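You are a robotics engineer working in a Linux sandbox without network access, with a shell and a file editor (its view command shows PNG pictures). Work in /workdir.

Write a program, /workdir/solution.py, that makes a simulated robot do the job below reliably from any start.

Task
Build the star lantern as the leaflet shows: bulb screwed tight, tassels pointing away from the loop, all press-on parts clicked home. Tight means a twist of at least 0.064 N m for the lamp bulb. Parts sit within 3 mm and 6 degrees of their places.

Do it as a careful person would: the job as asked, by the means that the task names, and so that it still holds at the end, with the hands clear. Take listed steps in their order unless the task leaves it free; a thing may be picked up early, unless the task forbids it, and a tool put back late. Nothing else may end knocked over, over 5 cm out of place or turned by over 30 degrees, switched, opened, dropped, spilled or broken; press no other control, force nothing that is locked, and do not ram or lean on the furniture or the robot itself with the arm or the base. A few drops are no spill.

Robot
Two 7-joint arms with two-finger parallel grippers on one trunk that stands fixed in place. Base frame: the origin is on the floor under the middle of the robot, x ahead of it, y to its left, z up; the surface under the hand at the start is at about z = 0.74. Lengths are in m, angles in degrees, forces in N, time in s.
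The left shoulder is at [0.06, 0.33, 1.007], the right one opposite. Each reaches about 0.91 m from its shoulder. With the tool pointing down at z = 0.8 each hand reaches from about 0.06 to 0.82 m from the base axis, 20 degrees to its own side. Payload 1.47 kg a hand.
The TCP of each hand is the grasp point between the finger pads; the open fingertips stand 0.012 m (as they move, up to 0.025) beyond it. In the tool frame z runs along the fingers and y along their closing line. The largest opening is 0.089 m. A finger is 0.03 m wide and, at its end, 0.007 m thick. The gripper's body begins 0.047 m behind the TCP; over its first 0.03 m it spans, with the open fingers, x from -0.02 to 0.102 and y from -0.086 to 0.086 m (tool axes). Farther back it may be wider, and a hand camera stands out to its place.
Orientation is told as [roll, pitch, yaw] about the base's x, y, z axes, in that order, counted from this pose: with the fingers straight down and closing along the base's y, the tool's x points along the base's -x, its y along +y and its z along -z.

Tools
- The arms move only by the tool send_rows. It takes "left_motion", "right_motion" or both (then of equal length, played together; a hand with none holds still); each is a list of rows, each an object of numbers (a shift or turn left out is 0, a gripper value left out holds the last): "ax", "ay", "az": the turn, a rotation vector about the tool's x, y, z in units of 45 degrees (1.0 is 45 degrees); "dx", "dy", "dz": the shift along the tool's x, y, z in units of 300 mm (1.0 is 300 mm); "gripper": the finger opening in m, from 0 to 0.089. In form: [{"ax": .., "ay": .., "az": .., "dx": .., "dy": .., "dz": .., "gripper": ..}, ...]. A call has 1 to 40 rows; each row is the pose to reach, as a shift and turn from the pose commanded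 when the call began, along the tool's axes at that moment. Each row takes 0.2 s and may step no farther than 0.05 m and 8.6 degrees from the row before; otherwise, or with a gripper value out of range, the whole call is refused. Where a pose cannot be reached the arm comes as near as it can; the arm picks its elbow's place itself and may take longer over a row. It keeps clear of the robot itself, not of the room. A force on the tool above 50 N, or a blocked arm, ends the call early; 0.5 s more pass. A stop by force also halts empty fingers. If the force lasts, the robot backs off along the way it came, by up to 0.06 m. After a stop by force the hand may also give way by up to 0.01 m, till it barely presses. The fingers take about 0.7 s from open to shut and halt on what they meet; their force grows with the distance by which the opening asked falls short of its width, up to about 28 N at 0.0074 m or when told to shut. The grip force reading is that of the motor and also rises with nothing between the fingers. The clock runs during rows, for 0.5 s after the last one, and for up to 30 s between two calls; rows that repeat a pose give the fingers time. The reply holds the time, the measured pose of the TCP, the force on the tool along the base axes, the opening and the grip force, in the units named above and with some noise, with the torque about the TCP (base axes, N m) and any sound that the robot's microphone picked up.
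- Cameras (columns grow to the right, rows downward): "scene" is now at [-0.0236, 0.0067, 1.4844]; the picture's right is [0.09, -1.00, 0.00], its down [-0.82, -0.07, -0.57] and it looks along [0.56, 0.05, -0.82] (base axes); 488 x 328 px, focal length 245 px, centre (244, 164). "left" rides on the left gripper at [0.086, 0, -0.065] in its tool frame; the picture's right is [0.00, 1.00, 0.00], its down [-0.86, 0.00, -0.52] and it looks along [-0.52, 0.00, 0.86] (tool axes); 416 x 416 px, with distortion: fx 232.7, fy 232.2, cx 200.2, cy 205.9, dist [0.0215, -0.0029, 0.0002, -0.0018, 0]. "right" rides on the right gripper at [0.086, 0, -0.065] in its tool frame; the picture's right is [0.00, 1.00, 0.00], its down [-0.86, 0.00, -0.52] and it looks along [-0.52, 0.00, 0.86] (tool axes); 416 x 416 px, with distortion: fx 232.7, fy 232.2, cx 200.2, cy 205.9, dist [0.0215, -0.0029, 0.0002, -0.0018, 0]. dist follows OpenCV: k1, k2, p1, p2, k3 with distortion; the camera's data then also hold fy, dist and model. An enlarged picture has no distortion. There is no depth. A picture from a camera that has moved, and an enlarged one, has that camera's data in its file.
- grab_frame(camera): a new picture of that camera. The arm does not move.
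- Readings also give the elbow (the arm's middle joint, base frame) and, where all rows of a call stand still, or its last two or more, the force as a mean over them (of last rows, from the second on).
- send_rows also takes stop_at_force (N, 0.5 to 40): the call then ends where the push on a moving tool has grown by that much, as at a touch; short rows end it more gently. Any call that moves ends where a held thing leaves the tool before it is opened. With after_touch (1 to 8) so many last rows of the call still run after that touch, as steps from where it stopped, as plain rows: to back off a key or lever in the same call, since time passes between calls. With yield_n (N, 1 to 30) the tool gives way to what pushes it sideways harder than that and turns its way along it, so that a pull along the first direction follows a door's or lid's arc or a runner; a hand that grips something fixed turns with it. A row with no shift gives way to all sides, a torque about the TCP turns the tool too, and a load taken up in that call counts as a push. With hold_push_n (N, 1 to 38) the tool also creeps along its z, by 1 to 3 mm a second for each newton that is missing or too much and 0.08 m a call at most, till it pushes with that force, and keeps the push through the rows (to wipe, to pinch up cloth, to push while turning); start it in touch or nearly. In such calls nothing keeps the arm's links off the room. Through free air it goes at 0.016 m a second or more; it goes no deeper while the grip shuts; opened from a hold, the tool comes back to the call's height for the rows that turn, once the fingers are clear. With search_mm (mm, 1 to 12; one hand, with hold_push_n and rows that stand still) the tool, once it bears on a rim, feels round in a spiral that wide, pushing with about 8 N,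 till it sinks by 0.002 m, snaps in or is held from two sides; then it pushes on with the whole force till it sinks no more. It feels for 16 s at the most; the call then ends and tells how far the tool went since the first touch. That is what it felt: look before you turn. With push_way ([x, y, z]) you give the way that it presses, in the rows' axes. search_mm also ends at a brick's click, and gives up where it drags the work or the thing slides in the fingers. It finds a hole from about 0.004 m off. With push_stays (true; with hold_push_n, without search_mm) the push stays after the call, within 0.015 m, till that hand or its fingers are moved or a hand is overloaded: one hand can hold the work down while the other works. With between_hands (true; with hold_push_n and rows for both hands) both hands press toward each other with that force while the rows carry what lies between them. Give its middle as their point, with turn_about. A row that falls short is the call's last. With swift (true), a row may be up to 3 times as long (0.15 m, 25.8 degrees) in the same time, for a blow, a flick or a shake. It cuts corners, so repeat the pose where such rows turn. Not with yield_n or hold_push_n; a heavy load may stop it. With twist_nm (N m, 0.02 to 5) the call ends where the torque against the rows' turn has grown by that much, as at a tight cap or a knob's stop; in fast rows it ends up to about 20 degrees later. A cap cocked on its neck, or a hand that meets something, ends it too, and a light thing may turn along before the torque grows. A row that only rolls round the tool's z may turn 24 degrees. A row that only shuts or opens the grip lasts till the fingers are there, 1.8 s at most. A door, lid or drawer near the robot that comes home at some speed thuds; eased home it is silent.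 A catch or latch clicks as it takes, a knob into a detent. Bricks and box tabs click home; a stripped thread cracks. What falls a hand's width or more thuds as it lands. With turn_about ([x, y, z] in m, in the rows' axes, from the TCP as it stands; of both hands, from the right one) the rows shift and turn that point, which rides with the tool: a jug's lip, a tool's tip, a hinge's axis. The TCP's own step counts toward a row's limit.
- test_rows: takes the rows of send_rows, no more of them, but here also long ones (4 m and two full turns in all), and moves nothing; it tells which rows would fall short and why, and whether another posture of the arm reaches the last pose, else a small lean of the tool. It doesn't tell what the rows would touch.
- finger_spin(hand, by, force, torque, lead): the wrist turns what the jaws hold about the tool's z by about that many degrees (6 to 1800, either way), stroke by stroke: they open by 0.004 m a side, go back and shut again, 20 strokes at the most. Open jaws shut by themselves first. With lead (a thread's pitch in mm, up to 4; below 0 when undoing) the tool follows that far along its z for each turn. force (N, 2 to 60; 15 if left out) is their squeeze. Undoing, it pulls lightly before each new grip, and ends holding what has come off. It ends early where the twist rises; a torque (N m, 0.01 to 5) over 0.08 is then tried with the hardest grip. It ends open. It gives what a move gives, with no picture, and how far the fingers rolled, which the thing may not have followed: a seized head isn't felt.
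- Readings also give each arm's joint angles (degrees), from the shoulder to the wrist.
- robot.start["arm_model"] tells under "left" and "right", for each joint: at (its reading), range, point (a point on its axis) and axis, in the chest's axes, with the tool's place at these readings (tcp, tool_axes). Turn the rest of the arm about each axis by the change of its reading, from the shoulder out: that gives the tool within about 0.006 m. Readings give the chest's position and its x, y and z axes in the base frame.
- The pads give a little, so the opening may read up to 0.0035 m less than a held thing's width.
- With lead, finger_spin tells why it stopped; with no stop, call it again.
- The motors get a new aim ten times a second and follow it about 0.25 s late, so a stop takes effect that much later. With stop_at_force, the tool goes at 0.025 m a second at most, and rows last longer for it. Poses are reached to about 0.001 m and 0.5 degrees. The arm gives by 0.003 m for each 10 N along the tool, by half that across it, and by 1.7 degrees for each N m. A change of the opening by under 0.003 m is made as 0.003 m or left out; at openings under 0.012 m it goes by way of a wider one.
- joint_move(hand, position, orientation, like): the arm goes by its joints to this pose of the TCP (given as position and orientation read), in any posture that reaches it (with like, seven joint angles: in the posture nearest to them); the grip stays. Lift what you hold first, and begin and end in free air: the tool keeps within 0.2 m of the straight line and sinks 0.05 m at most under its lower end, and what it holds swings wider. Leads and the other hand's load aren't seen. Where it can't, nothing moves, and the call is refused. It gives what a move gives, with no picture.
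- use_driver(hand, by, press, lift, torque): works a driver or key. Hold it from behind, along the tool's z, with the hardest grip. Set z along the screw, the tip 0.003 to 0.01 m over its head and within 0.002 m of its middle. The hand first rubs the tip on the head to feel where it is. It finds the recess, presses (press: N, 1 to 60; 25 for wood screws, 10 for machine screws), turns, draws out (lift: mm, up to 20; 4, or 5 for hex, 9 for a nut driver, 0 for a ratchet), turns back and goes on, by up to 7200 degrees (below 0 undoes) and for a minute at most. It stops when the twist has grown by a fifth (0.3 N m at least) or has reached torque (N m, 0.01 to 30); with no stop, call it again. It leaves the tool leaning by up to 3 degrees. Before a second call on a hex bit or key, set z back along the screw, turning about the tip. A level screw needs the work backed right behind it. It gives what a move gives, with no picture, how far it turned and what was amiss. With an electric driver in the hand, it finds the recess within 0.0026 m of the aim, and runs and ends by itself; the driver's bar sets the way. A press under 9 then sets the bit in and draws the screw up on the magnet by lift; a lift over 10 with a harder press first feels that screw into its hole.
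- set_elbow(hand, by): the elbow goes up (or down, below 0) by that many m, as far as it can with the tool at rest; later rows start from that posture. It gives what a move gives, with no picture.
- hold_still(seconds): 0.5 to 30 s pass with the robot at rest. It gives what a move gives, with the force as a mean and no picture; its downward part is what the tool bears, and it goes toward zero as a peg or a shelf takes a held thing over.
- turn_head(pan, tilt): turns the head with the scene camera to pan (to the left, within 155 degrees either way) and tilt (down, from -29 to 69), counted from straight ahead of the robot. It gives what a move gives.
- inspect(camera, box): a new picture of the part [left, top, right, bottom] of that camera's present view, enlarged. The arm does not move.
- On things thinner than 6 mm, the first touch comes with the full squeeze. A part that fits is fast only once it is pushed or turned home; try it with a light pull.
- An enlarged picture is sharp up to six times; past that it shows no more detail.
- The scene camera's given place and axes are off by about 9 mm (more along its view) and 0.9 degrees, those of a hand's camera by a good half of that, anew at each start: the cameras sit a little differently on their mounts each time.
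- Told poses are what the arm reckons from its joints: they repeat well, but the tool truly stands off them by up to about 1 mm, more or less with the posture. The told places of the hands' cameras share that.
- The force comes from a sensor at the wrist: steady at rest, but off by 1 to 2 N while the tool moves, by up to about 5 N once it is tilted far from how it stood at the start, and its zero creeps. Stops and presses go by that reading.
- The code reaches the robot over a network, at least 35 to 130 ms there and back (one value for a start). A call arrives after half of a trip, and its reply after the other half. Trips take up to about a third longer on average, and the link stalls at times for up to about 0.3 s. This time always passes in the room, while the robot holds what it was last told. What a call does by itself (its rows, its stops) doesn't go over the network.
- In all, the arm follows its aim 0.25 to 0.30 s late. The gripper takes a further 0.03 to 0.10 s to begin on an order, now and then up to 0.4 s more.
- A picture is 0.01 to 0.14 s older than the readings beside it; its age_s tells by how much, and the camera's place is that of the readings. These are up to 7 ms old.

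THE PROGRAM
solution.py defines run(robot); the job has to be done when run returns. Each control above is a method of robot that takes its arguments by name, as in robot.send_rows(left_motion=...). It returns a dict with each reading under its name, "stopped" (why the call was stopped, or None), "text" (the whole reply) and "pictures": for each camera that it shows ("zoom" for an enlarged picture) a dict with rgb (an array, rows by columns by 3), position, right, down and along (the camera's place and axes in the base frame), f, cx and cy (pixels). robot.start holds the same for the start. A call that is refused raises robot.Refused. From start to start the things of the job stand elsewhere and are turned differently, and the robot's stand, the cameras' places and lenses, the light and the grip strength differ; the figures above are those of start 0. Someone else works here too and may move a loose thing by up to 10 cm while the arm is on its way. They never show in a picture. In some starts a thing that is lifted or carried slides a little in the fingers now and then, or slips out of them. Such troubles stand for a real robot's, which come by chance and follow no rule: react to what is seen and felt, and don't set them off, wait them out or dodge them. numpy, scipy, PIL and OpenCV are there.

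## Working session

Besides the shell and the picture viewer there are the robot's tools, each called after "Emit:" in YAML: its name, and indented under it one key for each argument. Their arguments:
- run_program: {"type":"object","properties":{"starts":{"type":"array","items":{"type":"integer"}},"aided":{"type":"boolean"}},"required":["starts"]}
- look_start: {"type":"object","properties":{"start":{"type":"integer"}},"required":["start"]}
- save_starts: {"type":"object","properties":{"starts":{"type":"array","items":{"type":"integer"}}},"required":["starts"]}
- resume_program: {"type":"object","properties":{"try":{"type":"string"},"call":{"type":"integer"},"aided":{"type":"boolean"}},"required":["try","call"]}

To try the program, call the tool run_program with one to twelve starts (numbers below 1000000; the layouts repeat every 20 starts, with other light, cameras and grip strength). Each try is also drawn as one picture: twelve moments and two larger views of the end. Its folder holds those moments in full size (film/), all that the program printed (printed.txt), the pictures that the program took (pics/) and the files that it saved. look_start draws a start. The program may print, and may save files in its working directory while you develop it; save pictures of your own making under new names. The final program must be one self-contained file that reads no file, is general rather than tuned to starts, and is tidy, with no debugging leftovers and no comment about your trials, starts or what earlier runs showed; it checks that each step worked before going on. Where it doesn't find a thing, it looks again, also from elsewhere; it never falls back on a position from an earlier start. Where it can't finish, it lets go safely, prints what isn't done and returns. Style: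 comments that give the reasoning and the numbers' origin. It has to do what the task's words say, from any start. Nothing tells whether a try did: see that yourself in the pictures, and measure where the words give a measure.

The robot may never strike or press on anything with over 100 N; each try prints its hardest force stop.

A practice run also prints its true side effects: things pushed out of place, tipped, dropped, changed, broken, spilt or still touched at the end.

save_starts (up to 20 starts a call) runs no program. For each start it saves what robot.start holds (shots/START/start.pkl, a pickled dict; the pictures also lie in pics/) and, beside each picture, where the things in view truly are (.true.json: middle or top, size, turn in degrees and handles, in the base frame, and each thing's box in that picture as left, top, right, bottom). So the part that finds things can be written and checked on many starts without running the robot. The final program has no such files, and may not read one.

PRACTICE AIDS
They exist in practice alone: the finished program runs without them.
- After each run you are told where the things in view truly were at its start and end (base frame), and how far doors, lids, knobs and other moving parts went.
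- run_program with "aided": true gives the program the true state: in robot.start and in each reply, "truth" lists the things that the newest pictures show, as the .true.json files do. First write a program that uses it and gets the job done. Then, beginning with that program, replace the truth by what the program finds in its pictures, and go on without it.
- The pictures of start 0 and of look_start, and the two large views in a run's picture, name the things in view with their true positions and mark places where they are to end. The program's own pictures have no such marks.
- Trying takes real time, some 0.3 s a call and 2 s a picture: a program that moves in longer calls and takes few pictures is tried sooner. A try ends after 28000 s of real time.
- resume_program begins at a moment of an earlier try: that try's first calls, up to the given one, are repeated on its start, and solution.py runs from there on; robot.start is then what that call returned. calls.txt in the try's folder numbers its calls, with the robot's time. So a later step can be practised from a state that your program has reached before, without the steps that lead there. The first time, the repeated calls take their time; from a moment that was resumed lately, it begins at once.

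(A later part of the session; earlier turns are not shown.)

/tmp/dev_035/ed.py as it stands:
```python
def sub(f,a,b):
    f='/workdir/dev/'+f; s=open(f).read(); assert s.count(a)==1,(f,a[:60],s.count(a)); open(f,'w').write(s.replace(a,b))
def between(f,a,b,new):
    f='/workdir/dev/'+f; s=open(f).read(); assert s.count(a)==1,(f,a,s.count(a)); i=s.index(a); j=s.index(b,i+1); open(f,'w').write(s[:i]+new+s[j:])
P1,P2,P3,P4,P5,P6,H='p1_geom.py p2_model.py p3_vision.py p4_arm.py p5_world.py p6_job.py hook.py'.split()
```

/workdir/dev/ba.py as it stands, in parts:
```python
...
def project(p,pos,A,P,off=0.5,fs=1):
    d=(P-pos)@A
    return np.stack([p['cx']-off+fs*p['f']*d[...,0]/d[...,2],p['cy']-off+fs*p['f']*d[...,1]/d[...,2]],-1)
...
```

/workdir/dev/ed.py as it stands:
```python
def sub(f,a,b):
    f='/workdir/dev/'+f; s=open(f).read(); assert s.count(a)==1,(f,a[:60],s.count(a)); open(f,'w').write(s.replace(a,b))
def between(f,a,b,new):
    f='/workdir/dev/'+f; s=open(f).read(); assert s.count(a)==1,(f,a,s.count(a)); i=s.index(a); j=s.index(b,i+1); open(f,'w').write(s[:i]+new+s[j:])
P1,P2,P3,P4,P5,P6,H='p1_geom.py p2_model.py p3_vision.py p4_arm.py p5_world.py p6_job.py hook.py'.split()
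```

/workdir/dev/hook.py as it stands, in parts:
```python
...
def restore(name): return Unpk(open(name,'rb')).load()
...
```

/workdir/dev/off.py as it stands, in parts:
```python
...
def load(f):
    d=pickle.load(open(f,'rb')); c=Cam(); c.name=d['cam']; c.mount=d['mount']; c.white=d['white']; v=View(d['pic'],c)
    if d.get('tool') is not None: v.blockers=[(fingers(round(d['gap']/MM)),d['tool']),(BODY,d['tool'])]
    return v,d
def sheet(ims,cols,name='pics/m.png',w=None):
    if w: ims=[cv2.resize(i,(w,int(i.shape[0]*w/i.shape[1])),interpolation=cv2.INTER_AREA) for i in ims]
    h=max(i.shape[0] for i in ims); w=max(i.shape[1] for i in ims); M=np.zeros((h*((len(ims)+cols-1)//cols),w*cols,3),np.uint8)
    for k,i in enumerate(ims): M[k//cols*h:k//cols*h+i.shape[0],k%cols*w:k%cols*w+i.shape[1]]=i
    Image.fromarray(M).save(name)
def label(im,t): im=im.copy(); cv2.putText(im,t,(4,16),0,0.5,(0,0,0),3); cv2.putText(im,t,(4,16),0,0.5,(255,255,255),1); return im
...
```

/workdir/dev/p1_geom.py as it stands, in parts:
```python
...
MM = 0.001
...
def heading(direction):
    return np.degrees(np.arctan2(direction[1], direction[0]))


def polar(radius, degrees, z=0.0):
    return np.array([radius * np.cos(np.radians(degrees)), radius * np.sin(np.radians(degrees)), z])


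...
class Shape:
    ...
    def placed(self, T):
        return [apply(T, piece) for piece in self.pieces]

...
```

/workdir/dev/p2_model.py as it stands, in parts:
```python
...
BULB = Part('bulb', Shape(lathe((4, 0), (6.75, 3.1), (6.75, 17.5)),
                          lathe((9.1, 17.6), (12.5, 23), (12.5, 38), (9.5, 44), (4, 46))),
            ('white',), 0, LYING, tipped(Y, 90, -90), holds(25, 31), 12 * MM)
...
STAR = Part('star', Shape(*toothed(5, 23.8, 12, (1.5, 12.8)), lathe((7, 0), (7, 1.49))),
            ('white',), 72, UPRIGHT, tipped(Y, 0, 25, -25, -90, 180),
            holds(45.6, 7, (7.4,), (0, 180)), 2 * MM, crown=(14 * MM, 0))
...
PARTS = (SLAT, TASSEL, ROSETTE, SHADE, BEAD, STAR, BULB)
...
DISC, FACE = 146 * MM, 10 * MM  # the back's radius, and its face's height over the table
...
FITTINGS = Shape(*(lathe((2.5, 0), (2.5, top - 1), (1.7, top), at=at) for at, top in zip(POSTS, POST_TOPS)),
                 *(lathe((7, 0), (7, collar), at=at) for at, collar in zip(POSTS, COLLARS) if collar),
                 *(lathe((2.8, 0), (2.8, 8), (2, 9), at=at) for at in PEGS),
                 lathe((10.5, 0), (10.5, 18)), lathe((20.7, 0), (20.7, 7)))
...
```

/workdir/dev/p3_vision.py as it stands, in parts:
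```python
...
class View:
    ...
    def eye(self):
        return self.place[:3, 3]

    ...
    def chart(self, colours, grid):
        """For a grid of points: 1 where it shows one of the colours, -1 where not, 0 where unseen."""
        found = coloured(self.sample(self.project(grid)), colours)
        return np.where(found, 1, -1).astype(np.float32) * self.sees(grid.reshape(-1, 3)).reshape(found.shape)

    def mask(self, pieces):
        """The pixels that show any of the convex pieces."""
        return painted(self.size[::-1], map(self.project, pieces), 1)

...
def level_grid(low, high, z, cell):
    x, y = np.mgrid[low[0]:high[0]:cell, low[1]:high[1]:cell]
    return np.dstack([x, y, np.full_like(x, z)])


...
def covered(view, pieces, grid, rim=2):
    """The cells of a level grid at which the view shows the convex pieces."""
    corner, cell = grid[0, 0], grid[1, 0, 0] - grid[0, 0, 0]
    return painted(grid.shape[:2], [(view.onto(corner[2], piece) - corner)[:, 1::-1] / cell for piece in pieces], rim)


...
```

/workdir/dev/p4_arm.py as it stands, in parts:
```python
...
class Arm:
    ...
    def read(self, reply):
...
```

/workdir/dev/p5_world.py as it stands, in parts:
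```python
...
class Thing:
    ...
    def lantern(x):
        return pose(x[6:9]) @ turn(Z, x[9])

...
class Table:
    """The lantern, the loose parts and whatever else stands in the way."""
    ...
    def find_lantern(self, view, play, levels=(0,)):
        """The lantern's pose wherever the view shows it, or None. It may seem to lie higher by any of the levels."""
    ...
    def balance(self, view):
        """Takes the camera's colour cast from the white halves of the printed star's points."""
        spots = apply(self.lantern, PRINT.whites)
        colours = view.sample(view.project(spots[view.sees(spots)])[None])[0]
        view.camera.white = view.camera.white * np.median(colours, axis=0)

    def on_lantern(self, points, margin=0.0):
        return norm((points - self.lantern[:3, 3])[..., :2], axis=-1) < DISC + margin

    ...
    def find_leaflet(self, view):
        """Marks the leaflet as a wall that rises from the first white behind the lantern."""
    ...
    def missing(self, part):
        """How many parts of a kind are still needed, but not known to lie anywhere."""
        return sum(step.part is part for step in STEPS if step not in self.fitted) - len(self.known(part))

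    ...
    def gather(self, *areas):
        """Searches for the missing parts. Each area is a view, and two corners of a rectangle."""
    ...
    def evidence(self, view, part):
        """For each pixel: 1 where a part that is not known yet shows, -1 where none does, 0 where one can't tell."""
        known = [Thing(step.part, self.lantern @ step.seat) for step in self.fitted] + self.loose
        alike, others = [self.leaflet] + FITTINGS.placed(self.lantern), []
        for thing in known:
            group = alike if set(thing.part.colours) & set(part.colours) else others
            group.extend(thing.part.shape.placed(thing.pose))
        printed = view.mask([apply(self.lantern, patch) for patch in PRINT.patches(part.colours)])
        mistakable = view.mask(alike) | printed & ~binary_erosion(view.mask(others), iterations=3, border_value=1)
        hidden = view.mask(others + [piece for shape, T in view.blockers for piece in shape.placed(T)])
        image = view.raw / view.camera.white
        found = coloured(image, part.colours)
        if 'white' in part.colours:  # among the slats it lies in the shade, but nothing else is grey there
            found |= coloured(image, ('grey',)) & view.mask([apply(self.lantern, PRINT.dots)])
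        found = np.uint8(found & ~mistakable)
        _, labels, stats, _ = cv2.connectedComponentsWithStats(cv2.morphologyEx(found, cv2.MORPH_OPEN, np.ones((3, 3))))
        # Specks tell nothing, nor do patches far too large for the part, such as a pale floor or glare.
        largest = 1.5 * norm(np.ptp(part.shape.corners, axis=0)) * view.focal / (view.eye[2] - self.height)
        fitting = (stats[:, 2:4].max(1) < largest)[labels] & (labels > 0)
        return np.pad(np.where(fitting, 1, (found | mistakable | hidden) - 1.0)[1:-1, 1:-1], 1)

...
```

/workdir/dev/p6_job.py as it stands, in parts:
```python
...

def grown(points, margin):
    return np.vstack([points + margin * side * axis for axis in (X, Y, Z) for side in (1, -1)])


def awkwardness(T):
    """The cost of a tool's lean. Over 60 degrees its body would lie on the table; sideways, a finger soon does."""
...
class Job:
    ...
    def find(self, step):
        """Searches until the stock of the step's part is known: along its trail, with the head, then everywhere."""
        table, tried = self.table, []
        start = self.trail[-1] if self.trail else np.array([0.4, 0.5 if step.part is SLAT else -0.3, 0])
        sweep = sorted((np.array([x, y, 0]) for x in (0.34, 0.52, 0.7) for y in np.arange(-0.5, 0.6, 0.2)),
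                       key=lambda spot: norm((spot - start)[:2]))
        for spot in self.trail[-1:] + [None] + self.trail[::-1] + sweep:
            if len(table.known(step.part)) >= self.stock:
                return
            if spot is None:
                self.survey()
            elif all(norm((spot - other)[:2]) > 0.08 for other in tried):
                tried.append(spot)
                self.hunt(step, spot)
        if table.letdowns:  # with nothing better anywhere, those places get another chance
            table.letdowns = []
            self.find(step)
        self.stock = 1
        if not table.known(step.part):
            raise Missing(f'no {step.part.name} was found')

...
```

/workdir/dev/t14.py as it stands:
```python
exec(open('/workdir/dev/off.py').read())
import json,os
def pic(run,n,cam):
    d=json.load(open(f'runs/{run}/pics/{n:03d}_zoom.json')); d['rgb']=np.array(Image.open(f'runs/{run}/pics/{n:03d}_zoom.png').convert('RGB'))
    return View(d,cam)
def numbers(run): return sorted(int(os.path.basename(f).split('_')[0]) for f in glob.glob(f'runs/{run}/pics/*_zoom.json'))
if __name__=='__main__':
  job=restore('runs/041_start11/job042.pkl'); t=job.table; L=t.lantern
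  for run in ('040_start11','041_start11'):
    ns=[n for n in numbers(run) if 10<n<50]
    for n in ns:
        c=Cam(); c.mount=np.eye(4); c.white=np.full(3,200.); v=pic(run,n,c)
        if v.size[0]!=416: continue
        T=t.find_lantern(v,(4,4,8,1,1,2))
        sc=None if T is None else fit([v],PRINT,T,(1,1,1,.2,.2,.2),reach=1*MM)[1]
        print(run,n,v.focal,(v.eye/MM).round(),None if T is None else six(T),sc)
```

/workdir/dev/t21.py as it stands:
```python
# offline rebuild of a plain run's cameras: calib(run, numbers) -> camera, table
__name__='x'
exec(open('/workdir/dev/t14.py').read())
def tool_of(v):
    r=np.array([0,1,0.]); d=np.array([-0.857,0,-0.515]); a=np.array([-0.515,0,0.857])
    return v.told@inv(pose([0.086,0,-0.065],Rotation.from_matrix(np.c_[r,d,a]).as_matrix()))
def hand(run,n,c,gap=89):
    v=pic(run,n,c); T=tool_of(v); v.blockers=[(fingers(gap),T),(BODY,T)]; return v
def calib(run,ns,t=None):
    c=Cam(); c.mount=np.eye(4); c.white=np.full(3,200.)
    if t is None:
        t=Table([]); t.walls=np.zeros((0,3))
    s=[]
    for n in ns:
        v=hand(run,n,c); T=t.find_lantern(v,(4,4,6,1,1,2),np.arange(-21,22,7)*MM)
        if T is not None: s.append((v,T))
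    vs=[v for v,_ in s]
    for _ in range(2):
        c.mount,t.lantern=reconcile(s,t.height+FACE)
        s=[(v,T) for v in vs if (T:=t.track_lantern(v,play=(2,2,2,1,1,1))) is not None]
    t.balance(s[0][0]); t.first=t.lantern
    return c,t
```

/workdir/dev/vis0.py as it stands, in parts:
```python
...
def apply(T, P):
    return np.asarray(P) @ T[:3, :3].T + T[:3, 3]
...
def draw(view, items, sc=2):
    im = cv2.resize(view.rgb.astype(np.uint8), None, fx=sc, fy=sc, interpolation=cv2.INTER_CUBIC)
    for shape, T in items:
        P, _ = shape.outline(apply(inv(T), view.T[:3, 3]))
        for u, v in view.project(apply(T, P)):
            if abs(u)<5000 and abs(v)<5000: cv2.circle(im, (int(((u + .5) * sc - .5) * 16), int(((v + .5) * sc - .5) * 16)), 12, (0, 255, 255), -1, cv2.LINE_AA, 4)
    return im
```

Emit:
run_program:
  starts: [404]
  aided: true

```text
start 404: the program ran to its end; ended at 1947 s after 752 calls; force stops 0; side effects: none; picture: runs/060_start404/film.png
truly, at the start (base frame, m): lantern back middle [0.482, -0.099, 0.766], turned -90.0 degrees; star slat middle [0.395, 0.105, 0.757], turned 6.0 degrees; star slat middle [0.498, 0.162, 0.757], turned 3.0 degrees; star slat middle [0.437, 0.215, 0.757], turned 0.0 degrees; star slat middle [0.429, 0.259, 0.757], turned 0.0 degrees; star slat middle [0.397, 0.319, 0.757], turned 1.0 degrees; rosette middle [0.507, -0.46, 0.748], turned -142.0 degrees; rosette middle [0.529, -0.534, 0.748], turned 98.0 degrees; rosette middle [0.385, -0.494, 0.748], turned 17.0 degrees; rosette middle [0.624, -0.389, 0.748], turned 49.0 degrees; rosette middle [0.484, -0.365, 0.748], turned 56.0 degrees; lamp bulb middle [0.273, -0.396, 0.752], turned 178.0 degrees; lamp shade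 middle [0.635, -0.516, 0.764], turned -83.0 degrees; centre star middle [0.277, -0.619, 0.747], turned 109.0 degrees; tassel middle [0.434, -0.582, 0.749], turned 164.0 degrees; tassel middle [0.367, -0.386, 0.749], turned 152.0 degrees
truly, at the end (base frame, m): lantern back middle [0.482, -0.099, 0.766], turned -90.0 degrees; star slat middle [0.395, 0.105, 0.757], turned 6.0 degrees; star slat middle [0.498, 0.162, 0.757], turned 3.0 degrees; star slat middle [0.437, 0.215, 0.757], turned 0.0 degrees; star slat middle [0.429, 0.259, 0.757], turned 0.0 degrees; star slat middle [0.397, 0.319, 0.757], turned 1.0 degrees; rosette middle [0.507, -0.46, 0.748], turned -142.0 degrees; rosette middle [0.529, -0.534, 0.748], turned 98.0 degrees; rosette middle [0.385, -0.494, 0.748], turned 17.0 degrees; rosette middle [0.624, -0.389, 0.748], turned 49.0 degrees; rosette middle [0.484, -0.365, 0.748], turned 56.0 degrees; lamp shade middle [0.635, -0.516, 0.764], turned -83.0 degrees; centre star middle [0.277, -0.619, 0.747], turned 109.0 degrees; tassel middle [0.434, -0.582, 0.749], turned 164.0 degrees; tassel middle [0.367, -0.386, 0.749], turned 152.0 degrees
bulb: the bulb does not lie as it seemed
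bulb: the bulb does not lie as it seemed
bulb: no way to take a bulb
bulb: no way to take a bulb
bulb: no way to take a bulb
bulb: the bulb does not lie as it seemed
EXC
```

```bash
cd /workdir && cp keep/v6.py solution.py && grep -v "^ \|lantern 0\." runs/060_start404/log.txt | cut -c1-170 | head -100
```

```text
[38 64s] gathered [('slat', [395.0, 105.0, 757.0]), ('slat', [498.0, 162.0, 757.0]), ('slat', [438.0, 215.0, 755.0]), ('slat', [397.0, 320.0, 756.0]), ('slat', [429.0, 25
[44 94s] gathered [('star', [281.0, -619.0, 748.0])] missing []
[44 94s] prepared [472.57 -99.68 750.16   0.     0.     0.1 ] [array([ 3.68,  2.63,  7.04, -0.02,  0.39, -0.15]), array([-4.95, -2.72, -3.53, -0.81, -0.03, -0.15])]
[44 94s] ===== bulb real 107
[44 94s] plan bulb right TURN cost 19.4 at [ 718. -386.  754.  -16.   90.  -89.] grip [-16. -18.  24. -89.   2. 112.] tilt 22 cpu 3.2
[47 109s] lost bulb
[56 124s] hunt bulb [ 727. -414.  754.] 3 views -> [0. 0. 0. 0. 0. 0.]  best 0.00 cpu 1.2
[60 131s] gathered [('bulb', [726.0, -414.0, 753.0])] missing []
[60 131s] plan bulb right TURN cost 20.5 at [ 717. -386.  753. -179.   90.  110.] grip [-17.  -9.  20. -99. -14. 124.] tilt 33 cpu 3.6
[67 151s] lost bulb
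[76 172s] hunt bulb [ 726. -414.  753.] 3 views -> [0. 0. 0. 0. 0. 0.]  best 0.00 cpu 1.2
[80 179s] gathered [('bulb', [732.0, -421.0, 754.0])] missing []
[80 179s] plan bulb right TURN cost 20.7 at [ 757. -438.  754.   13.   90.  159.] grip [-18.  -0.  58.   0.  68. 180.] tilt 22 cpu 3.3
[83 188s] lost bulb
[94 209s] hunt bulb [ 732. -421.  754.] 3 views -> [0. 0. 0. 0. 0. 0.]  best 0.00 cpu 1.1
[98 216s] gathered [('bulb', [729.0, -416.0, 754.0])] missing []
[98 216s] plan bulb right TURN cost 22.0 at [ 716. -390.  754.  169.   90.  105.] grip [-17. -15.  20.  98.   8. -45.] tilt 44 cpu 3.4
[103 233s] plan bulb right TURN cost 24.1 at [ 740. -374.  754.   16.   90.  -89.] grip [-16. -17.  22. -91.  -2. 112.] tilt 22 cpu 3.4
[107 246s] lost bulb
[107 246s] TROUBLE the bulb does not lie as it seemed approach 0.35 0.32 0.27
[107 246s] ===== bulb real 267
[122 267s] hunt bulb [ 733. -402.  754.] 3 views -> [0. 0. 0. 0. 0. 0.]  best 0.00 cpu 0.1
[134 290s] hunt bulb [ 700. -500.    0.] 3 views -> [0. 0. 0. 0. 0. 0.]  best 0.00 cpu 2.5
[146 320s] hunt bulb [ 700. -300.    0.] 3 views -> [0. 0. 0. 0. 0. 0.]  best 0.00 cpu 0.1
[154 340s] hunt bulb [ 520. -500.    0.] 3 views -> [0. 0. 0. 0. 0. 0.]  best 0.00 cpu 2.5
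[160 356s] hunt bulb [ 520. -300.    0.] 3 views -> [0. 0. 0. 0. 0. 0.]  best 0.00 cpu 0.1
[166 370s] hunt bulb [ 700. -100.    0.] 3 views -> [498. -78. 754.   2.  88.  58.]  best 0.29 cpu 7.3
[166 370s] gathered [('bulb', [765.0, 32.0, 755.0])] missing []
[166 370s] plan bulb left TURN cost 21.7 at [770.  61. 755.   1.  89. -97.] grip [-17. -20.  17. -99. -14. 124.] tilt 33 cpu 5.2
[175 408s] lost bulb
[187 431s] hunt bulb [765.  32. 755.] 3 views -> [0. 0. 0. 0. 0. 0.]  best 0.00 cpu 1.7
[199 456s] hunt bulb [700. 100.   0.] 3 views -> [0. 0. 0. 0. 0. 0.]  best 0.00 cpu 1.7
[199 456s] gathered [('bulb', [713.0, -20.0, 753.0])] missing []
[199 456s] plan bulb right TURN cost 19.6 at [723. -48. 753.  -9.  90.  99.] grip [ -16.   18.   26.   86.    9. -112.] tilt 22 cpu 2.7
[206 476s] lost bulb
[217 499s] hunt bulb [713. -20. 753.] 3 views -> [0. 0. 0. 0. 0. 0.]  best 0.00 cpu 1.5
[217 499s] gathered [('bulb', [711.0, -30.0, 753.0])] missing []
[217 499s] plan bulb right TURN cost 18.3 at [ 704.  -59.  753.  179.   90. -104.] grip [ -16.   17.   23.   90.    0. -112.] tilt 22 cpu 2.5
[220 511s] lost bulb
[231 534s] hunt bulb [711. -30. 753.] 3 views -> [0. 0. 0. 0. 0. 0.]  best 0.00 cpu 1.5
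[231 534s] gathered [('bulb', [717.0, -26.0, 753.0])] missing []
[231 534s] plan bulb left  cost 13.0 at [ 726.  -53.  754. -155.   90.  -46.] grip [ -25.   -7.   41.    0.   48. -165.] tilt 44 cpu 3.5
[237 553s] lost bulb
[249 578s] hunt bulb [717. -26. 753.] 3 views -> [0. 0. 0. 0. 0. 0.]  best 0.00 cpu 2.1
[249 578s] gathered [('bulb', [711.0, -28.0, 754.0])] missing []
[249 578s] plan bulb right TURN cost 21.3 at [ 705.  -57.  754. -179.   90.  -99.] grip [ -16.   14.   18.   98.  -18. -113.] tilt 22 cpu 3.8
[252 592s] lost bulb
[252 592s] TROUBLE the bulb does not lie as it seemed approach 0.28 0.22 0.22
[252 592s] ===== bulb real 571
[268 619s] hunt bulb [711. -28. 754.] 3 views -> [0. 0. 0. 0. 0. 0.]  best 0.00 cpu 0.1
[268 619s] gathered [('bulb', [828.0, 56.0, 754.0])] missing []
[268 619s] plan bulb left TURN cost 21.9 at [802.  44. 754.  24.  90.  49.] grip [-17.  15.  22. -94.   4.  46.] tilt 44 cpu 5.2
[274 640s] lost bulb
[285 658s] hunt bulb [828.  56. 754.] 3 views -> [0. 0. 0. 0. 0. 0.]  best 0.00 cpu 2.6
[297 683s] hunt bulb [700. 100.   0.] 3 views -> [0. 0. 0. 0. 0. 0.]  best 0.00 cpu 1.3
[304 703s] hunt bulb [ 700. -100.    0.] 3 views -> [497. -79. 755.  17.  88.  69.]  best 0.28 cpu 6.4
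[304 703s] gathered [('bulb', [768.0, 34.0, 754.0])] missing []
[304 703s] plan bulb left  cost 9.6 at [ 765.    4.  754.  166.   90. -110.] grip [-25.   7.  41.   0.  48. 165.] tilt 44 cpu 6.1
[310 730s] lost bulb
[321 749s] hunt bulb [768.  34. 754.] 3 views -> [0. 0. 0. 0. 0. 0.]  best 0.00 cpu 2.0
[333 776s] hunt bulb [700. 100.   0.] 3 views -> [0. 0. 0. 0. 0. 0.]  best 0.00 cpu 1.4
[340 796s] hunt bulb [ 700. -100.    0.] 3 views -> [ 530.  -73.  764. -179.   65.  -56.]  best 0.31 cpu 7.2
[346 815s] hunt bulb [516. -51. 751.] 3 views -> [0. 0. 0. 0. 0. 0.]  best 0.00 cpu 0.1
[346 815s] gathered [('bulb', [764.0, 32.0, 754.0])] missing []
[346 815s] plan bulb left TURN cost 20.2 at [ 781.   56.  754.   -5.   90. -131.] grip [-17. -14.  17. -99. -21. 114.] tilt 22 cpu 4.6
[352 837s] lost bulb
[363 859s] hunt bulb [764.  32. 754.] 3 views -> [0. 0. 0. 0. 0. 0.]  best 0.00 cpu 1.8
[375 885s] hunt bulb [700. 100.   0.] 3 views -> [0. 0. 0. 0. 0. 0.]  best 0.00 cpu 1.4
[382 906s] hunt bulb [ 700. -100.    0.] 3 views -> [498. -79. 755. -13.  89.  42.]  best 0.31 cpu 8.2
[388 926s] hunt bulb [515. -55. 756.] 3 views -> [0. 0. 0. 0. 0. 0.]  best 0.00 cpu 0.1
[388 926s] gathered [('bulb', [766.0, 34.0, 754.0])] missing []
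[388 926s] plan bulb left TURN cost 23.0 at [ 773.   62.  754.   -0.   90. -105.] grip [ -17.   -9.   20. -100.  -15.  124.] tilt 33 cpu 5.5
[397 957s] lost bulb
[409 980s] hunt bulb [766.  34. 754.] 3 views -> [0. 0. 0. 0. 0. 0.]  best 0.00 cpu 3.1
[421 1006s] hunt bulb [700. 100.   0.] 3 views -> [0. 0. 0. 0. 0. 0.]  best 0.00 cpu 1.4
[428 1026s] hunt bulb [ 700. -100.    0.] 3 views -> [ 499.  -23.  755. -168.   84.  132.]  best 0.31 cpu 5.2
[434 1044s] hunt bulb [514. -48. 752.] 3 views -> [0. 0. 0. 0. 0. 0.]  best 0.00 cpu 0.1
[434 1044s] gathered [('bulb', [833.0, 25.0, 752.0])] missing []
[434 1044s] TROUBLE no way to take a bulb best_plan 0.45 0.61 0.34
[434 1044s] ===== bulb real 990
[444 1071s] TROUBLE out of the left arm's reach visit 0.72 0.72 0.71
[448 1082s] hunt bulb [833.  25. 752.] 2 views -> [0. 0. 0. 0. 0. 0.]  best 0.00 cpu 2.6
[460 1109s] hunt bulb [700. 100.   0.] 3 views -> [0. 0. 0. 0. 0. 0.]  best 0.00 cpu 2.8
[467 1132s] hunt bulb [ 700. -100.    0.] 3 views -> [493. -82. 756.  -0.  87.  47.]  best 0.31 cpu 8.9
[473 1153s] hunt bulb [513. -60. 757.] 3 views -> [0. 0. 0. 0. 0. 0.]  best 0.00 cpu 0.1
[473 1153s] gathered [('bulb', [833.0, 25.0, 752.0])] missing []
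[473 1153s] TROUBLE no way to take a bulb best_plan 0.42 0.42 0.43
[473 1153s] ===== bulb real 1092
[483 1181s] TROUBLE out of the left arm's reach visit 0.72 0.71 0.72
[487 1191s] hunt bulb [833.  25. 752.] 2 views -> [0. 0. 0. 0. 0. 0.]  best 0.00 cpu 2.7
[499 1220s] hunt bulb [700. 100.   0.] 3 views -> [0. 0. 0. 0. 0. 0.]  best 0.00 cpu 3.2
[506 1242s] hunt bulb [ 700. -100.    0.] 3 views -> [493. -81. 755.   2.  83.  49.]  best 0.31 cpu 7.5
[512 1262s] hunt bulb [513. -60. 758.] 3 views -> [0. 0. 0. 0. 0. 0.]  best 0.00 cpu 0.1
[512 1262s] gathered [('bulb', [836.0, 25.0, 754.0])] missing []
[512 1262s] TROUBLE no way to take a bulb best_plan 0.41 0.32 0.46
[512 1262s] ===== bulb real 1202
[517 1280s] TROUBLE out of the left arm's reach visit 0.71 0.72 0.71
[517 1280s] TROUBLE out of the left arm's reach visit 0.71 0.72 0.71
[520 1285s] hunt bulb [836.  25. 754.] 1 views -> [0. 0. 0. 0. 0. 0.]  best 0.00 cpu 0.9
[532 1309s] hunt bulb [700. 100.   0.] 3 views -> [0. 0. 0. 0. 0. 0.]  best 0.00 cpu 1.7
```

```bash
cd /workdir; cat > dev/t26.py <<'EOF'
# ghosts in the hunts of run 060 with the right leaflet mask
exec(open('/workdir/dev/t21.py').read())
run='060_start404'
job=restore(f'runs/{run}/job044.pkl'); jt=job.table
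if not hasattr(jt,'columns'): jt.columns=jt.walls
v=pic(run,11,job.scene); jt.find_leaflet(v); print(jt.leaflet if not isinstance(jt.leaflet,np.ndarray) else (jt.leaflet.min(0),jt.leaflet.max(0)))
ims=[]; ol=locate; hits=[]
def locate(views,part,g,*a):
    r=ol(views,part,g,*a)
    if r[1]>0.42: hits.append((views[0],part,r))
    return r
for f in sorted(glob.glob(f'runs/{run}/h*.pkl'))[:32]:
    t,part,views,spot,*_=restore(f); t.leaflet=jt.leaflet; t.walls=jt.walls; t.letdowns=[]
    t.loose=[x for x in t.loose if x.part not in (BULB,STAR)]; hits.clear()
    t.gather(*((w,spot-.15,spot+.15) for w in views))
    print(f[-8:-4],(spot[:2]/MM).round(),[(p.name,(apply(r[0],p.shape.middle)[:2]/MM).round().tolist(),round(float(r[1]),2)) for w,p,r in hits])
    ims+=[label(draw(w,[(p.shape,r[0])],1),f'{f[-7:-4]} {p.name} {r[1]:.2f}') for w,p,r in hits if r[1]>.47]
if ims: sheet(ims[:12],4,w=320)
EOF
python dev/t26.py
```

```text
(array([ 0.7 , -0.5 ,  0.74]), array([1.18, 0.  , 0.74]))
h056 [ 727. -414.] []
h076 [ 726. -414.] []
h094 [ 732. -421.] []
h122 [ 733. -402.] []
h134 [ 700. -500.] []
h146 [ 700. -300.] []
h154 [ 520. -500.] []
h160 [ 520. -300.] []
h166 [ 700. -100.] [('star', [788.0, 17.0], 0.6), ('bulb', [832.0, 21.0], 0.63), ('bulb', [725.0, -8.0], 0.75)]
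h187 [765.  32.] [('bulb', [880.0, 12.0], 0.42)]
h199 [700. 100.] []
h217 [713. -20.] [('star', [854.0, 57.0], 0.45)]
h231 [711. -30.] []
h249 [717. -26.] [('star', [852.0, 58.0], 0.46)]
h268 [711. -28.] []
h285 [828.  56.] []
h297 [700. 100.] []
h304 [ 700. -100.] [('star', [791.0, 17.0], 0.57), ('bulb', [833.0, 22.0], 0.65), ('bulb', [729.0, 1.0], 0.7)]
h321 [768.  34.] [('bulb', [884.0, 13.0], 0.45)]
h333 [700. 100.] []
h340 [ 700. -100.] [('star', [807.0, 21.0], 0.58), ('star', [832.0, 31.0], 0.52), ('bulb', [769.0, 40.0], 0.75), ('bulb', [724.0, -10.0], 0.73), ('bulb', [773.0, 9.0], 0.46)]
h346 [516. -51.] []
h363 [764.  32.] []
h375 [700. 100.] []
h382 [ 700. -100.] [('star', [791.0, 22.0], 0.58), ('star', [775.0, 11.0], 0.46), ('bulb', [830.0, 21.0], 0.69), ('bulb', [724.0, -12.0], 0.75)]
h388 [515. -55.] []
h409 [766.  34.] []
h421 [700. 100.] []
h428 [ 700. -100.] [('star', [790.0, 19.0], 0.6), ('star', [776.0, 10.0], 0.47), ('bulb', [830.0, 21.0], 0.67), ('bulb', [730.0, 2.0], 0.72), ('bulb', [819.0, 31.0], 0.45)]
h434 [514. -48.] []
h448 [833.  25.] []
h460 [700. 100.] []
```

View /workdir/pics/m.png

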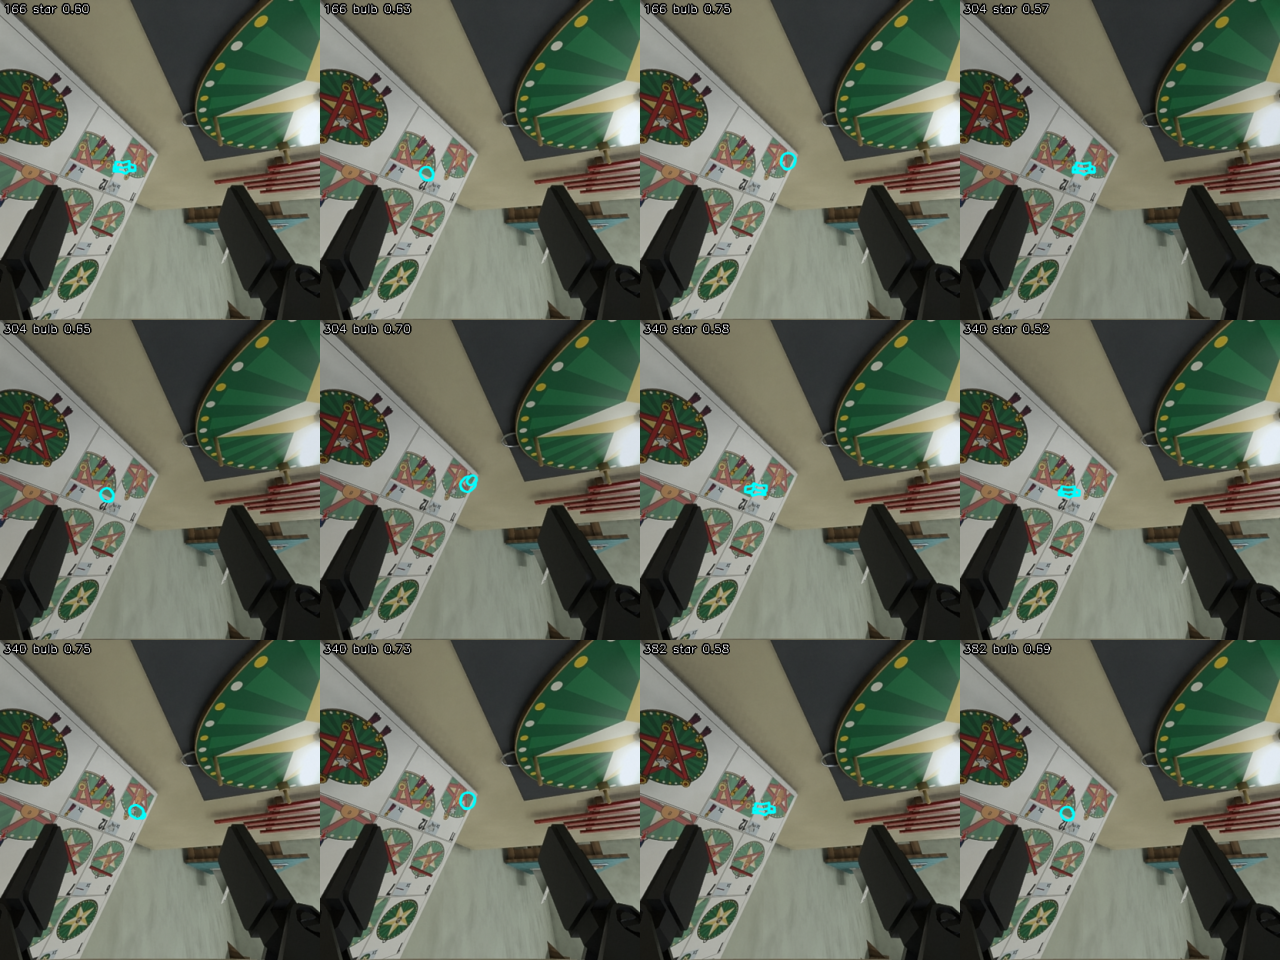

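```bash
cd /workdir && sed -n '/^class Shape/,/^def \|^class [A-RT-Z]/p' dev/p1_geom.py | head -110; grep -n "leaflet" dev/p[0-9]*.py
```

```text
class Shape:
    """A union of convex pieces, each given by its corners."""

    def __init__(self, *pieces):
        self.pieces, self.planes, marks, cloud, volumes = pieces, [], [], [], []
        for k, corners in enumerate(pieces):
            hull = ConvexHull(corners)
            faces = hull.equations
            volumes.append(hull.volume)
            self.planes.append(np.unique(faces.round(7), axis=0))
            for face, (ends, neighbours) in enumerate(zip(hull.simplices, hull.neighbors)):
                for i, other in enumerate(neighbours):
                    if other > face and faces[face, :3] @ faces[other, :3] < 0.9999:
                        a, b = corners[np.delete(ends, i)]
                        count = int(np.ceil(norm(b - a) / (1.5 * MM)))
                        spots = a + np.outer((np.arange(count) + 0.5) / count, b - a)
                        rest = np.r_[(b - a) / norm(b - a), faces[face, :3], faces[other, :3], k]
                        # Long edges get fewer marks, or they would outvote the ends of a slat.
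                        marks.append(np.c_[spots, np.tile(rest, (count, 1))][::max(1, count // 25)])
                        cloud.extend(spots)
        # Marks along all edges: place, direction, the normals of the two faces, and the piece.
        self.marks, self.along, self.left, self.right, self.owner = np.hsplit(np.vstack(marks), [3, 6, 9, 12])
        self.corners = np.vstack(pieces)
        self.middle = np.average([corners.mean(0) for corners in pieces], 0, volumes)
        self.cloud = np.array(cloud)[np.unique(np.round(np.array(cloud) / (3 * MM)), axis=0, return_index=True)[1]]
        spread = ((self.cloud - self.middle) ** 2).mean(0)
        self.radii = np.sqrt(spread.sum() - spread)  # about its three axes

    def placed(self, T):
        return [apply(T, piece) for piece in self.pieces]

    def distance(self, points):
        """A lower bound of the distance to the nearest of the points; below zero if one is inside."""
        return min((points @ p[:, :3].T + p[:, 3]).max(1).min(initial=1.0) for p in self.planes)

    def hides(self, points, eye, owner=None, margin=0.05 * MM):
        """Which points are hidden from the eye by pieces other than their owner."""
        hidden = np.zeros(len(points), bool)
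        for k, planes in enumerate(self.planes):
            slope = (eye - points) @ planes[:, :3].T + 1e-12
            crossing = (margin - points @ planes[:, :3].T - planes[:, 3]) / slope
            enters = np.where(slope < 0, crossing, 0).max(1).clip(0)
            leaves = np.where(slope > 0, crossing, 1).min(1)
            hidden |= (enters < leaves) & (owner != k)
        return hidden

    def outline(self, eye):
        """The marks on the silhouette and on visible sharp edges, with their directions."""
        left, right = (((eye - self.marks) * normal).sum(1) > 0 for normal in (self.left, self.right))
        sharp = (self.left * self.right).sum(1) < 0.5
        shown = np.flatnonzero((left != right) | (left & sharp))
        shown = shown[~self.hides(self.marks[shown], eye, self.owner[shown, 0])]
        return self.marks[shown], self.along[shown]
dev/p2_model.py:122:def leaflet_steps():
dev/p2_model.py:139:STEPS = leaflet_steps()
dev/p5_world.py:85:        self.height, self.lantern, self.leaflet = TABLE, None, None
dev/p5_world.py:206:    def find_leaflet(self, view):
dev/p5_world.py:207:        """Marks the leaflet as a wall that rises from the first white behind the lantern."""
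dev/p5_world.py:220:        self.leaflet = np.vstack([foot + [x, y, 0] for x in (-0.008, 0.3) for y in (-0.008, 0.008)])
dev/p5_world.py:223:        """Where a grid shows neither the lantern, the leaflet nor a part that is known already."""
dev/p5_world.py:224:        free = ~self.on_lantern(grid) & ~covered(view, [self.leaflet], grid)
dev/p5_world.py:289:        alike, others = [self.leaflet] + FITTINGS.placed(self.lantern), []
dev/p6_job.py:277:        table.find_leaflet(view)
dev/p6_job.py:288:        table.find_leaflet(view)  # anew, or a strip of it would be left over to pass for a white part
```

```bash
cd /workdir && python - <<'EOF'
exec(open('dev/ed.py').read())
sub(P5,"""        self.leaflet = np.vstack([foot + [x, y, 0] for x in (-0.008, 0.3) for y in (-0.008, 0.008)])
""","""        # The sheet is 0.3 m high and leans on a stand. A wedge holds both, with 8 mm to spare.
        self.leaflet = np.vstack([foot + [x, y, z] for z in np.linspace(0, 0.3, 16)
                                  for x in (0.1 * z - 0.008, 0.2 - 0.25 * z) for y in (-0.008, 0.008)])

    def leaflet_mask(self, view):
        \"\"\"The pixels that show the leaflet: its paper and its pictures of the parts would pass for parts.\"\"\"
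        ahead = self.leaflet[norm(view.project(self.leaflet), axis=1) < 2000]  # the rest is beside or behind the camera
        return view.mask([ahead] if len(ahead) else [])
""")
sub(P5,"""        free = ~self.on_lantern(grid) & ~covered(view, [self.leaflet], grid)
""","""        pixels = view.project(grid).round().astype(int).clip(0, view.size - 1)
        free = ~self.on_lantern(grid) & ~self.leaflet_mask(view)[pixels[..., 1], pixels[..., 0]]
""")
sub(P5,"alike, others = [self.leaflet] + FITTINGS.placed(self.lantern), []","alike, others = FITTINGS.placed(self.lantern), []")
sub(P5,"""        mistakable = view.mask(alike) | printed & ~binary_erosion(view.mask(others), iterations=3, border_value=1)
""","""        printed &= ~binary_erosion(view.mask(others), iterations=3, border_value=1)
        mistakable = view.mask(alike) | printed | self.leaflet_mask(view)
""")
sub(P6,"""        sweep = sorted((np.array([x, y, 0]) for x in (0.34, 0.52, 0.7) for y in np.arange(-0.5, 0.6, 0.2)),
                       key=lambda spot: norm((spot - start)[:2]))
""","""        sweep = [np.array([x, y, 0]) for x in (0.34, 0.52, 0.7) for y in np.arange(-0.5, 0.6, 0.2)]
        sweep.sort(key=lambda spot: (any(norm((spot - other)[:2]) < 0.2 for other in table.letdowns),
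                                     norm((spot - start)[:2])))
""")
EOF
cat >> dev/t26.py <<'EOF'
def outlined(w):
    im=w.raw.copy(); cv2.drawContours(im,cv2.findContours(np.uint8(jt.leaflet_mask(w)),0,1)[0],-1,(255,0,0),2); return cv2.resize(im,(250,250),interpolation=cv2.INTER_AREA)
ims=[outlined(pic(run,n,job.scene)) for n in (9,47)]
for f in 'h056 h076 h134 h166 h187 h199'.split():
    ims+=[outlined(w) for w in restore(f'runs/{run}/{f}.pkl')[2]]
sheet(ims,5)
EOF
python dev/t26.py | grep -v "\[\]$"
```

```text
(array([ 0.7 , -0.5 ,  0.74]), array([1.08, 0.  , 1.04]))
```

View /workdir/pics/m.png

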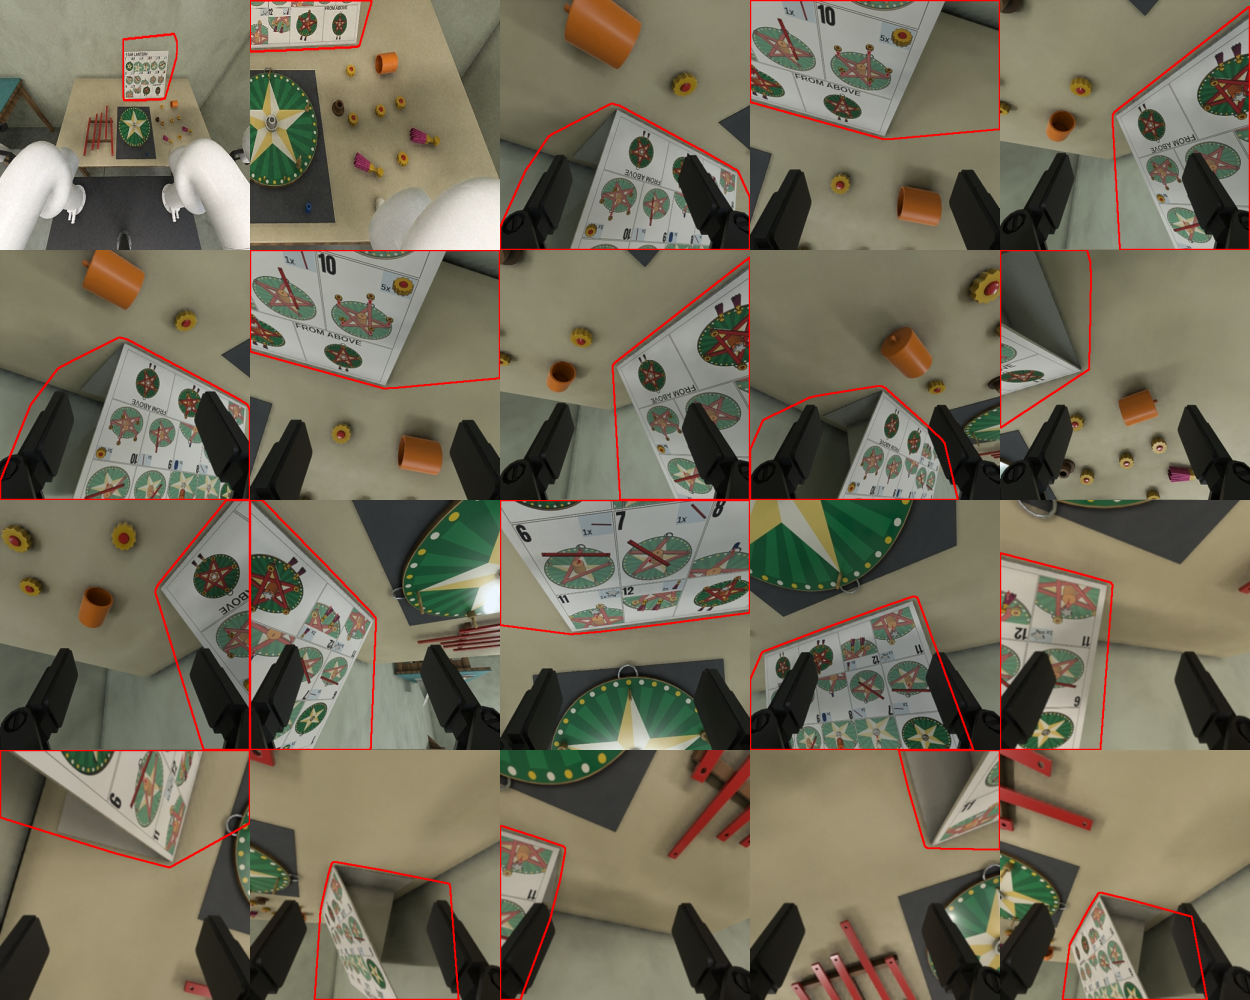

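```bash
cd /workdir && python - <<'EOF'
exec(open('dev/ed.py').read())
between(P5,"    def find_leaflet(self, view):","    def leaflet_mask(self, view):",'''    def find_leaflet(self, view):
        """Marks the leaflet, which rises from the first white behind the lantern."""
        centre = self.lantern[:3, 3]
        grid = level_grid(centre + [DISC + 0.025, -0.45, 0], centre + [0.42, 0.45, 0], self.height, 4 * MM)
        white = cv2.morphologyEx((view.chart(('white',), grid) > 0).astype(np.uint8), cv2.MORPH_CLOSE, np.ones((5, 5)))
        _, labels, stats, _ = cv2.connectedComponentsWithStats(white)
        foot = grid[0]  # where it is not seen, it may stand anywhere behind the lantern
        if stats[1:, 2].max(initial=0) > 50:
            sheet = labels == stats[1:, 2].argmax() + 1
            columns = np.flatnonzero(sheet.any(0))
            foot = grid[sheet.argmax(0)[columns], columns]
            foot = foot[np.abs(np.gradient(foot[:, 0])) < 3 * MM]  # the rest are its rising sides
        # The sheet is 0.3 m high and leans on a stand. These are the front and the ends of a wedge that holds both.
        back, heights = polar(1, heading(foot[-1] - foot[0]) - 90), np.arange(0, 0.3, 0.012)
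        wedge = [spot + 0.1 * z * back + z * Z for spot in foot[::3] for z in heights]
        wedge += [spot + depth * back + z * Z for spot in foot[[0, -1]] for z in heights
                  for depth in np.arange(0.1 * z, 0.2 - 0.25 * z, 0.012)]
        self.walls, self.leaflet = np.vstack([self.columns, wedge]), grown(np.array(wedge), 10 * MM)

''')
sub(P6,'''def grown(points, margin):
    return np.vstack([points + margin * side * axis for axis in (X, Y, Z) for side in (1, -1)])


''','')
EOF
grep -n "^def " dev/p1_geom.py; sed -n '/^def polar/,/^def [a-oq-z]/p' dev/p1_geom.py
```

```text
58:def pose(position=(0, 0, 0), axes=np.eye(3)):
64:def turn(axis, degrees):
68:def nudge(x):
73:def motion(T):
78:def raised(T, height):
82:def apply(T, points):
86:def apart(A, B):
92:def tilt(T):
97:def heading(direction):
101:def polar(radius, degrees, z=0.0):
105:def lathe(*profile, at=(0, 0, 0)):
111:def ring(radius, z, x=0):
116:def block(xs, ys, zs):
120:def toothed(count, outer, inner, heights):
def polar(radius, degrees, z=0.0):
    return np.array([radius * np.cos(np.radians(degrees)), radius * np.sin(np.radians(degrees)), z])


def lathe(*profile, at=(0, 0, 0)):
```

```bash
cd /workdir && python - <<'EOF'
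exec(open('dev/ed.py').read())
sub(P1,'''def lathe(*profile''','''def grown(points, margin):
    return np.vstack([points + margin * side * axis for axis in (X, Y, Z) for side in (1, -1)])


def lathe(*profile''')
EOF
python dev/t26.py | grep -v "\[\]$"; cp pics/m.png pics/m1.png
cat > dev/t27.py <<'EOF'
# leaflet mask and head search on all saved runs
exec(open('/workdir/dev/t21.py').read())
ims=[]
for r in sorted(glob.glob('runs/05[4789]_*')):
    run=os.path.basename(r)
    fs=sorted(glob.glob(f'runs/{run}/pics/*_zoom.json'),key=lambda f:int(os.path.basename(f).split('_')[0]))[:30]
    ns=[int(os.path.basename(f).split('_')[0]) for f in fs if json.load(open(f))['position'][2]>1.4]
    c=Cam(); c.mount=np.eye(4); c.white=np.full(3,200.)
    t=Table([]); t.walls=t.columns=np.zeros((0,3))
    t.lantern=t.find_lantern(pic(run,ns[2],c),(5,5,10,1,1,2)); v=pic(run,ns[3],c); t.balance(v); t.find_leaflet(v)
    areas=[(pic(run,n,c),lo,hi) for n,(lo,hi) in zip(ns[5:8],(((0.2, 0.05), (0.88, 0.7)), ((0.2, -0.33), (0.88, 0.33)), ((0.2, -0.7), (0.88, -0.05))))]
    t.gather(*areas); base=t.walls[t.walls[:,2]<t.height+MM]
    print(run,'y',(base[:,1].min()/MM).round(),(base[:,1].max()/MM).round(),'missing',[p.name for p in PARTS if t.missing(p)>0])
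    w=pic(run,ns[1],c); im=w.raw.copy(); cv2.drawContours(im,cv2.findContours(np.uint8(t.leaflet_mask(w)),0,1)[0],-1,(255,0,0),1)
    ims.append(label(im[20:190,120:370],run[4:]))
sheet(ims,5)
EOF
python dev/t27.py
```

```text
(array([ 0.7 , -0.44,  0.73]), array([ 0.93, -0.  ,  1.04]))
054_start346 y -213.0 210.0 missing []
054_start347 y -120.0 309.0 missing []
054_start348 y -182.0 240.0 missing []
054_start349 y -132.0 289.0 missing []
054_start350 y -233.0 198.0 missing []
057_start407 y -147.0 293.0 missing []
057_start412 y -151.0 283.0 missing []
057_start414 y 20.0 421.0 missing []
057_start415 y -222.0 190.0 missing []
057_start417 y -148.0 277.0 missing ['rosette']
058_start403 y -266.0 171.0 missing ['rosette']
058_start411 y -226.0 201.0 missing []
058_start416 y -241.0 189.0 missing []
058_start418 y -155.0 283.0 missing []
058_start419 y -143.0 283.0 missing []
059_start400 y -63.0 347.0 missing []
059_start401 y -234.0 183.0 missing ['slat']
059_start402 y -137.0 284.0 missing ['shade']
059_start404 y -415.0 0.0 missing ['star', 'bulb']
059_start405 y -262.0 176.0 missing []
```

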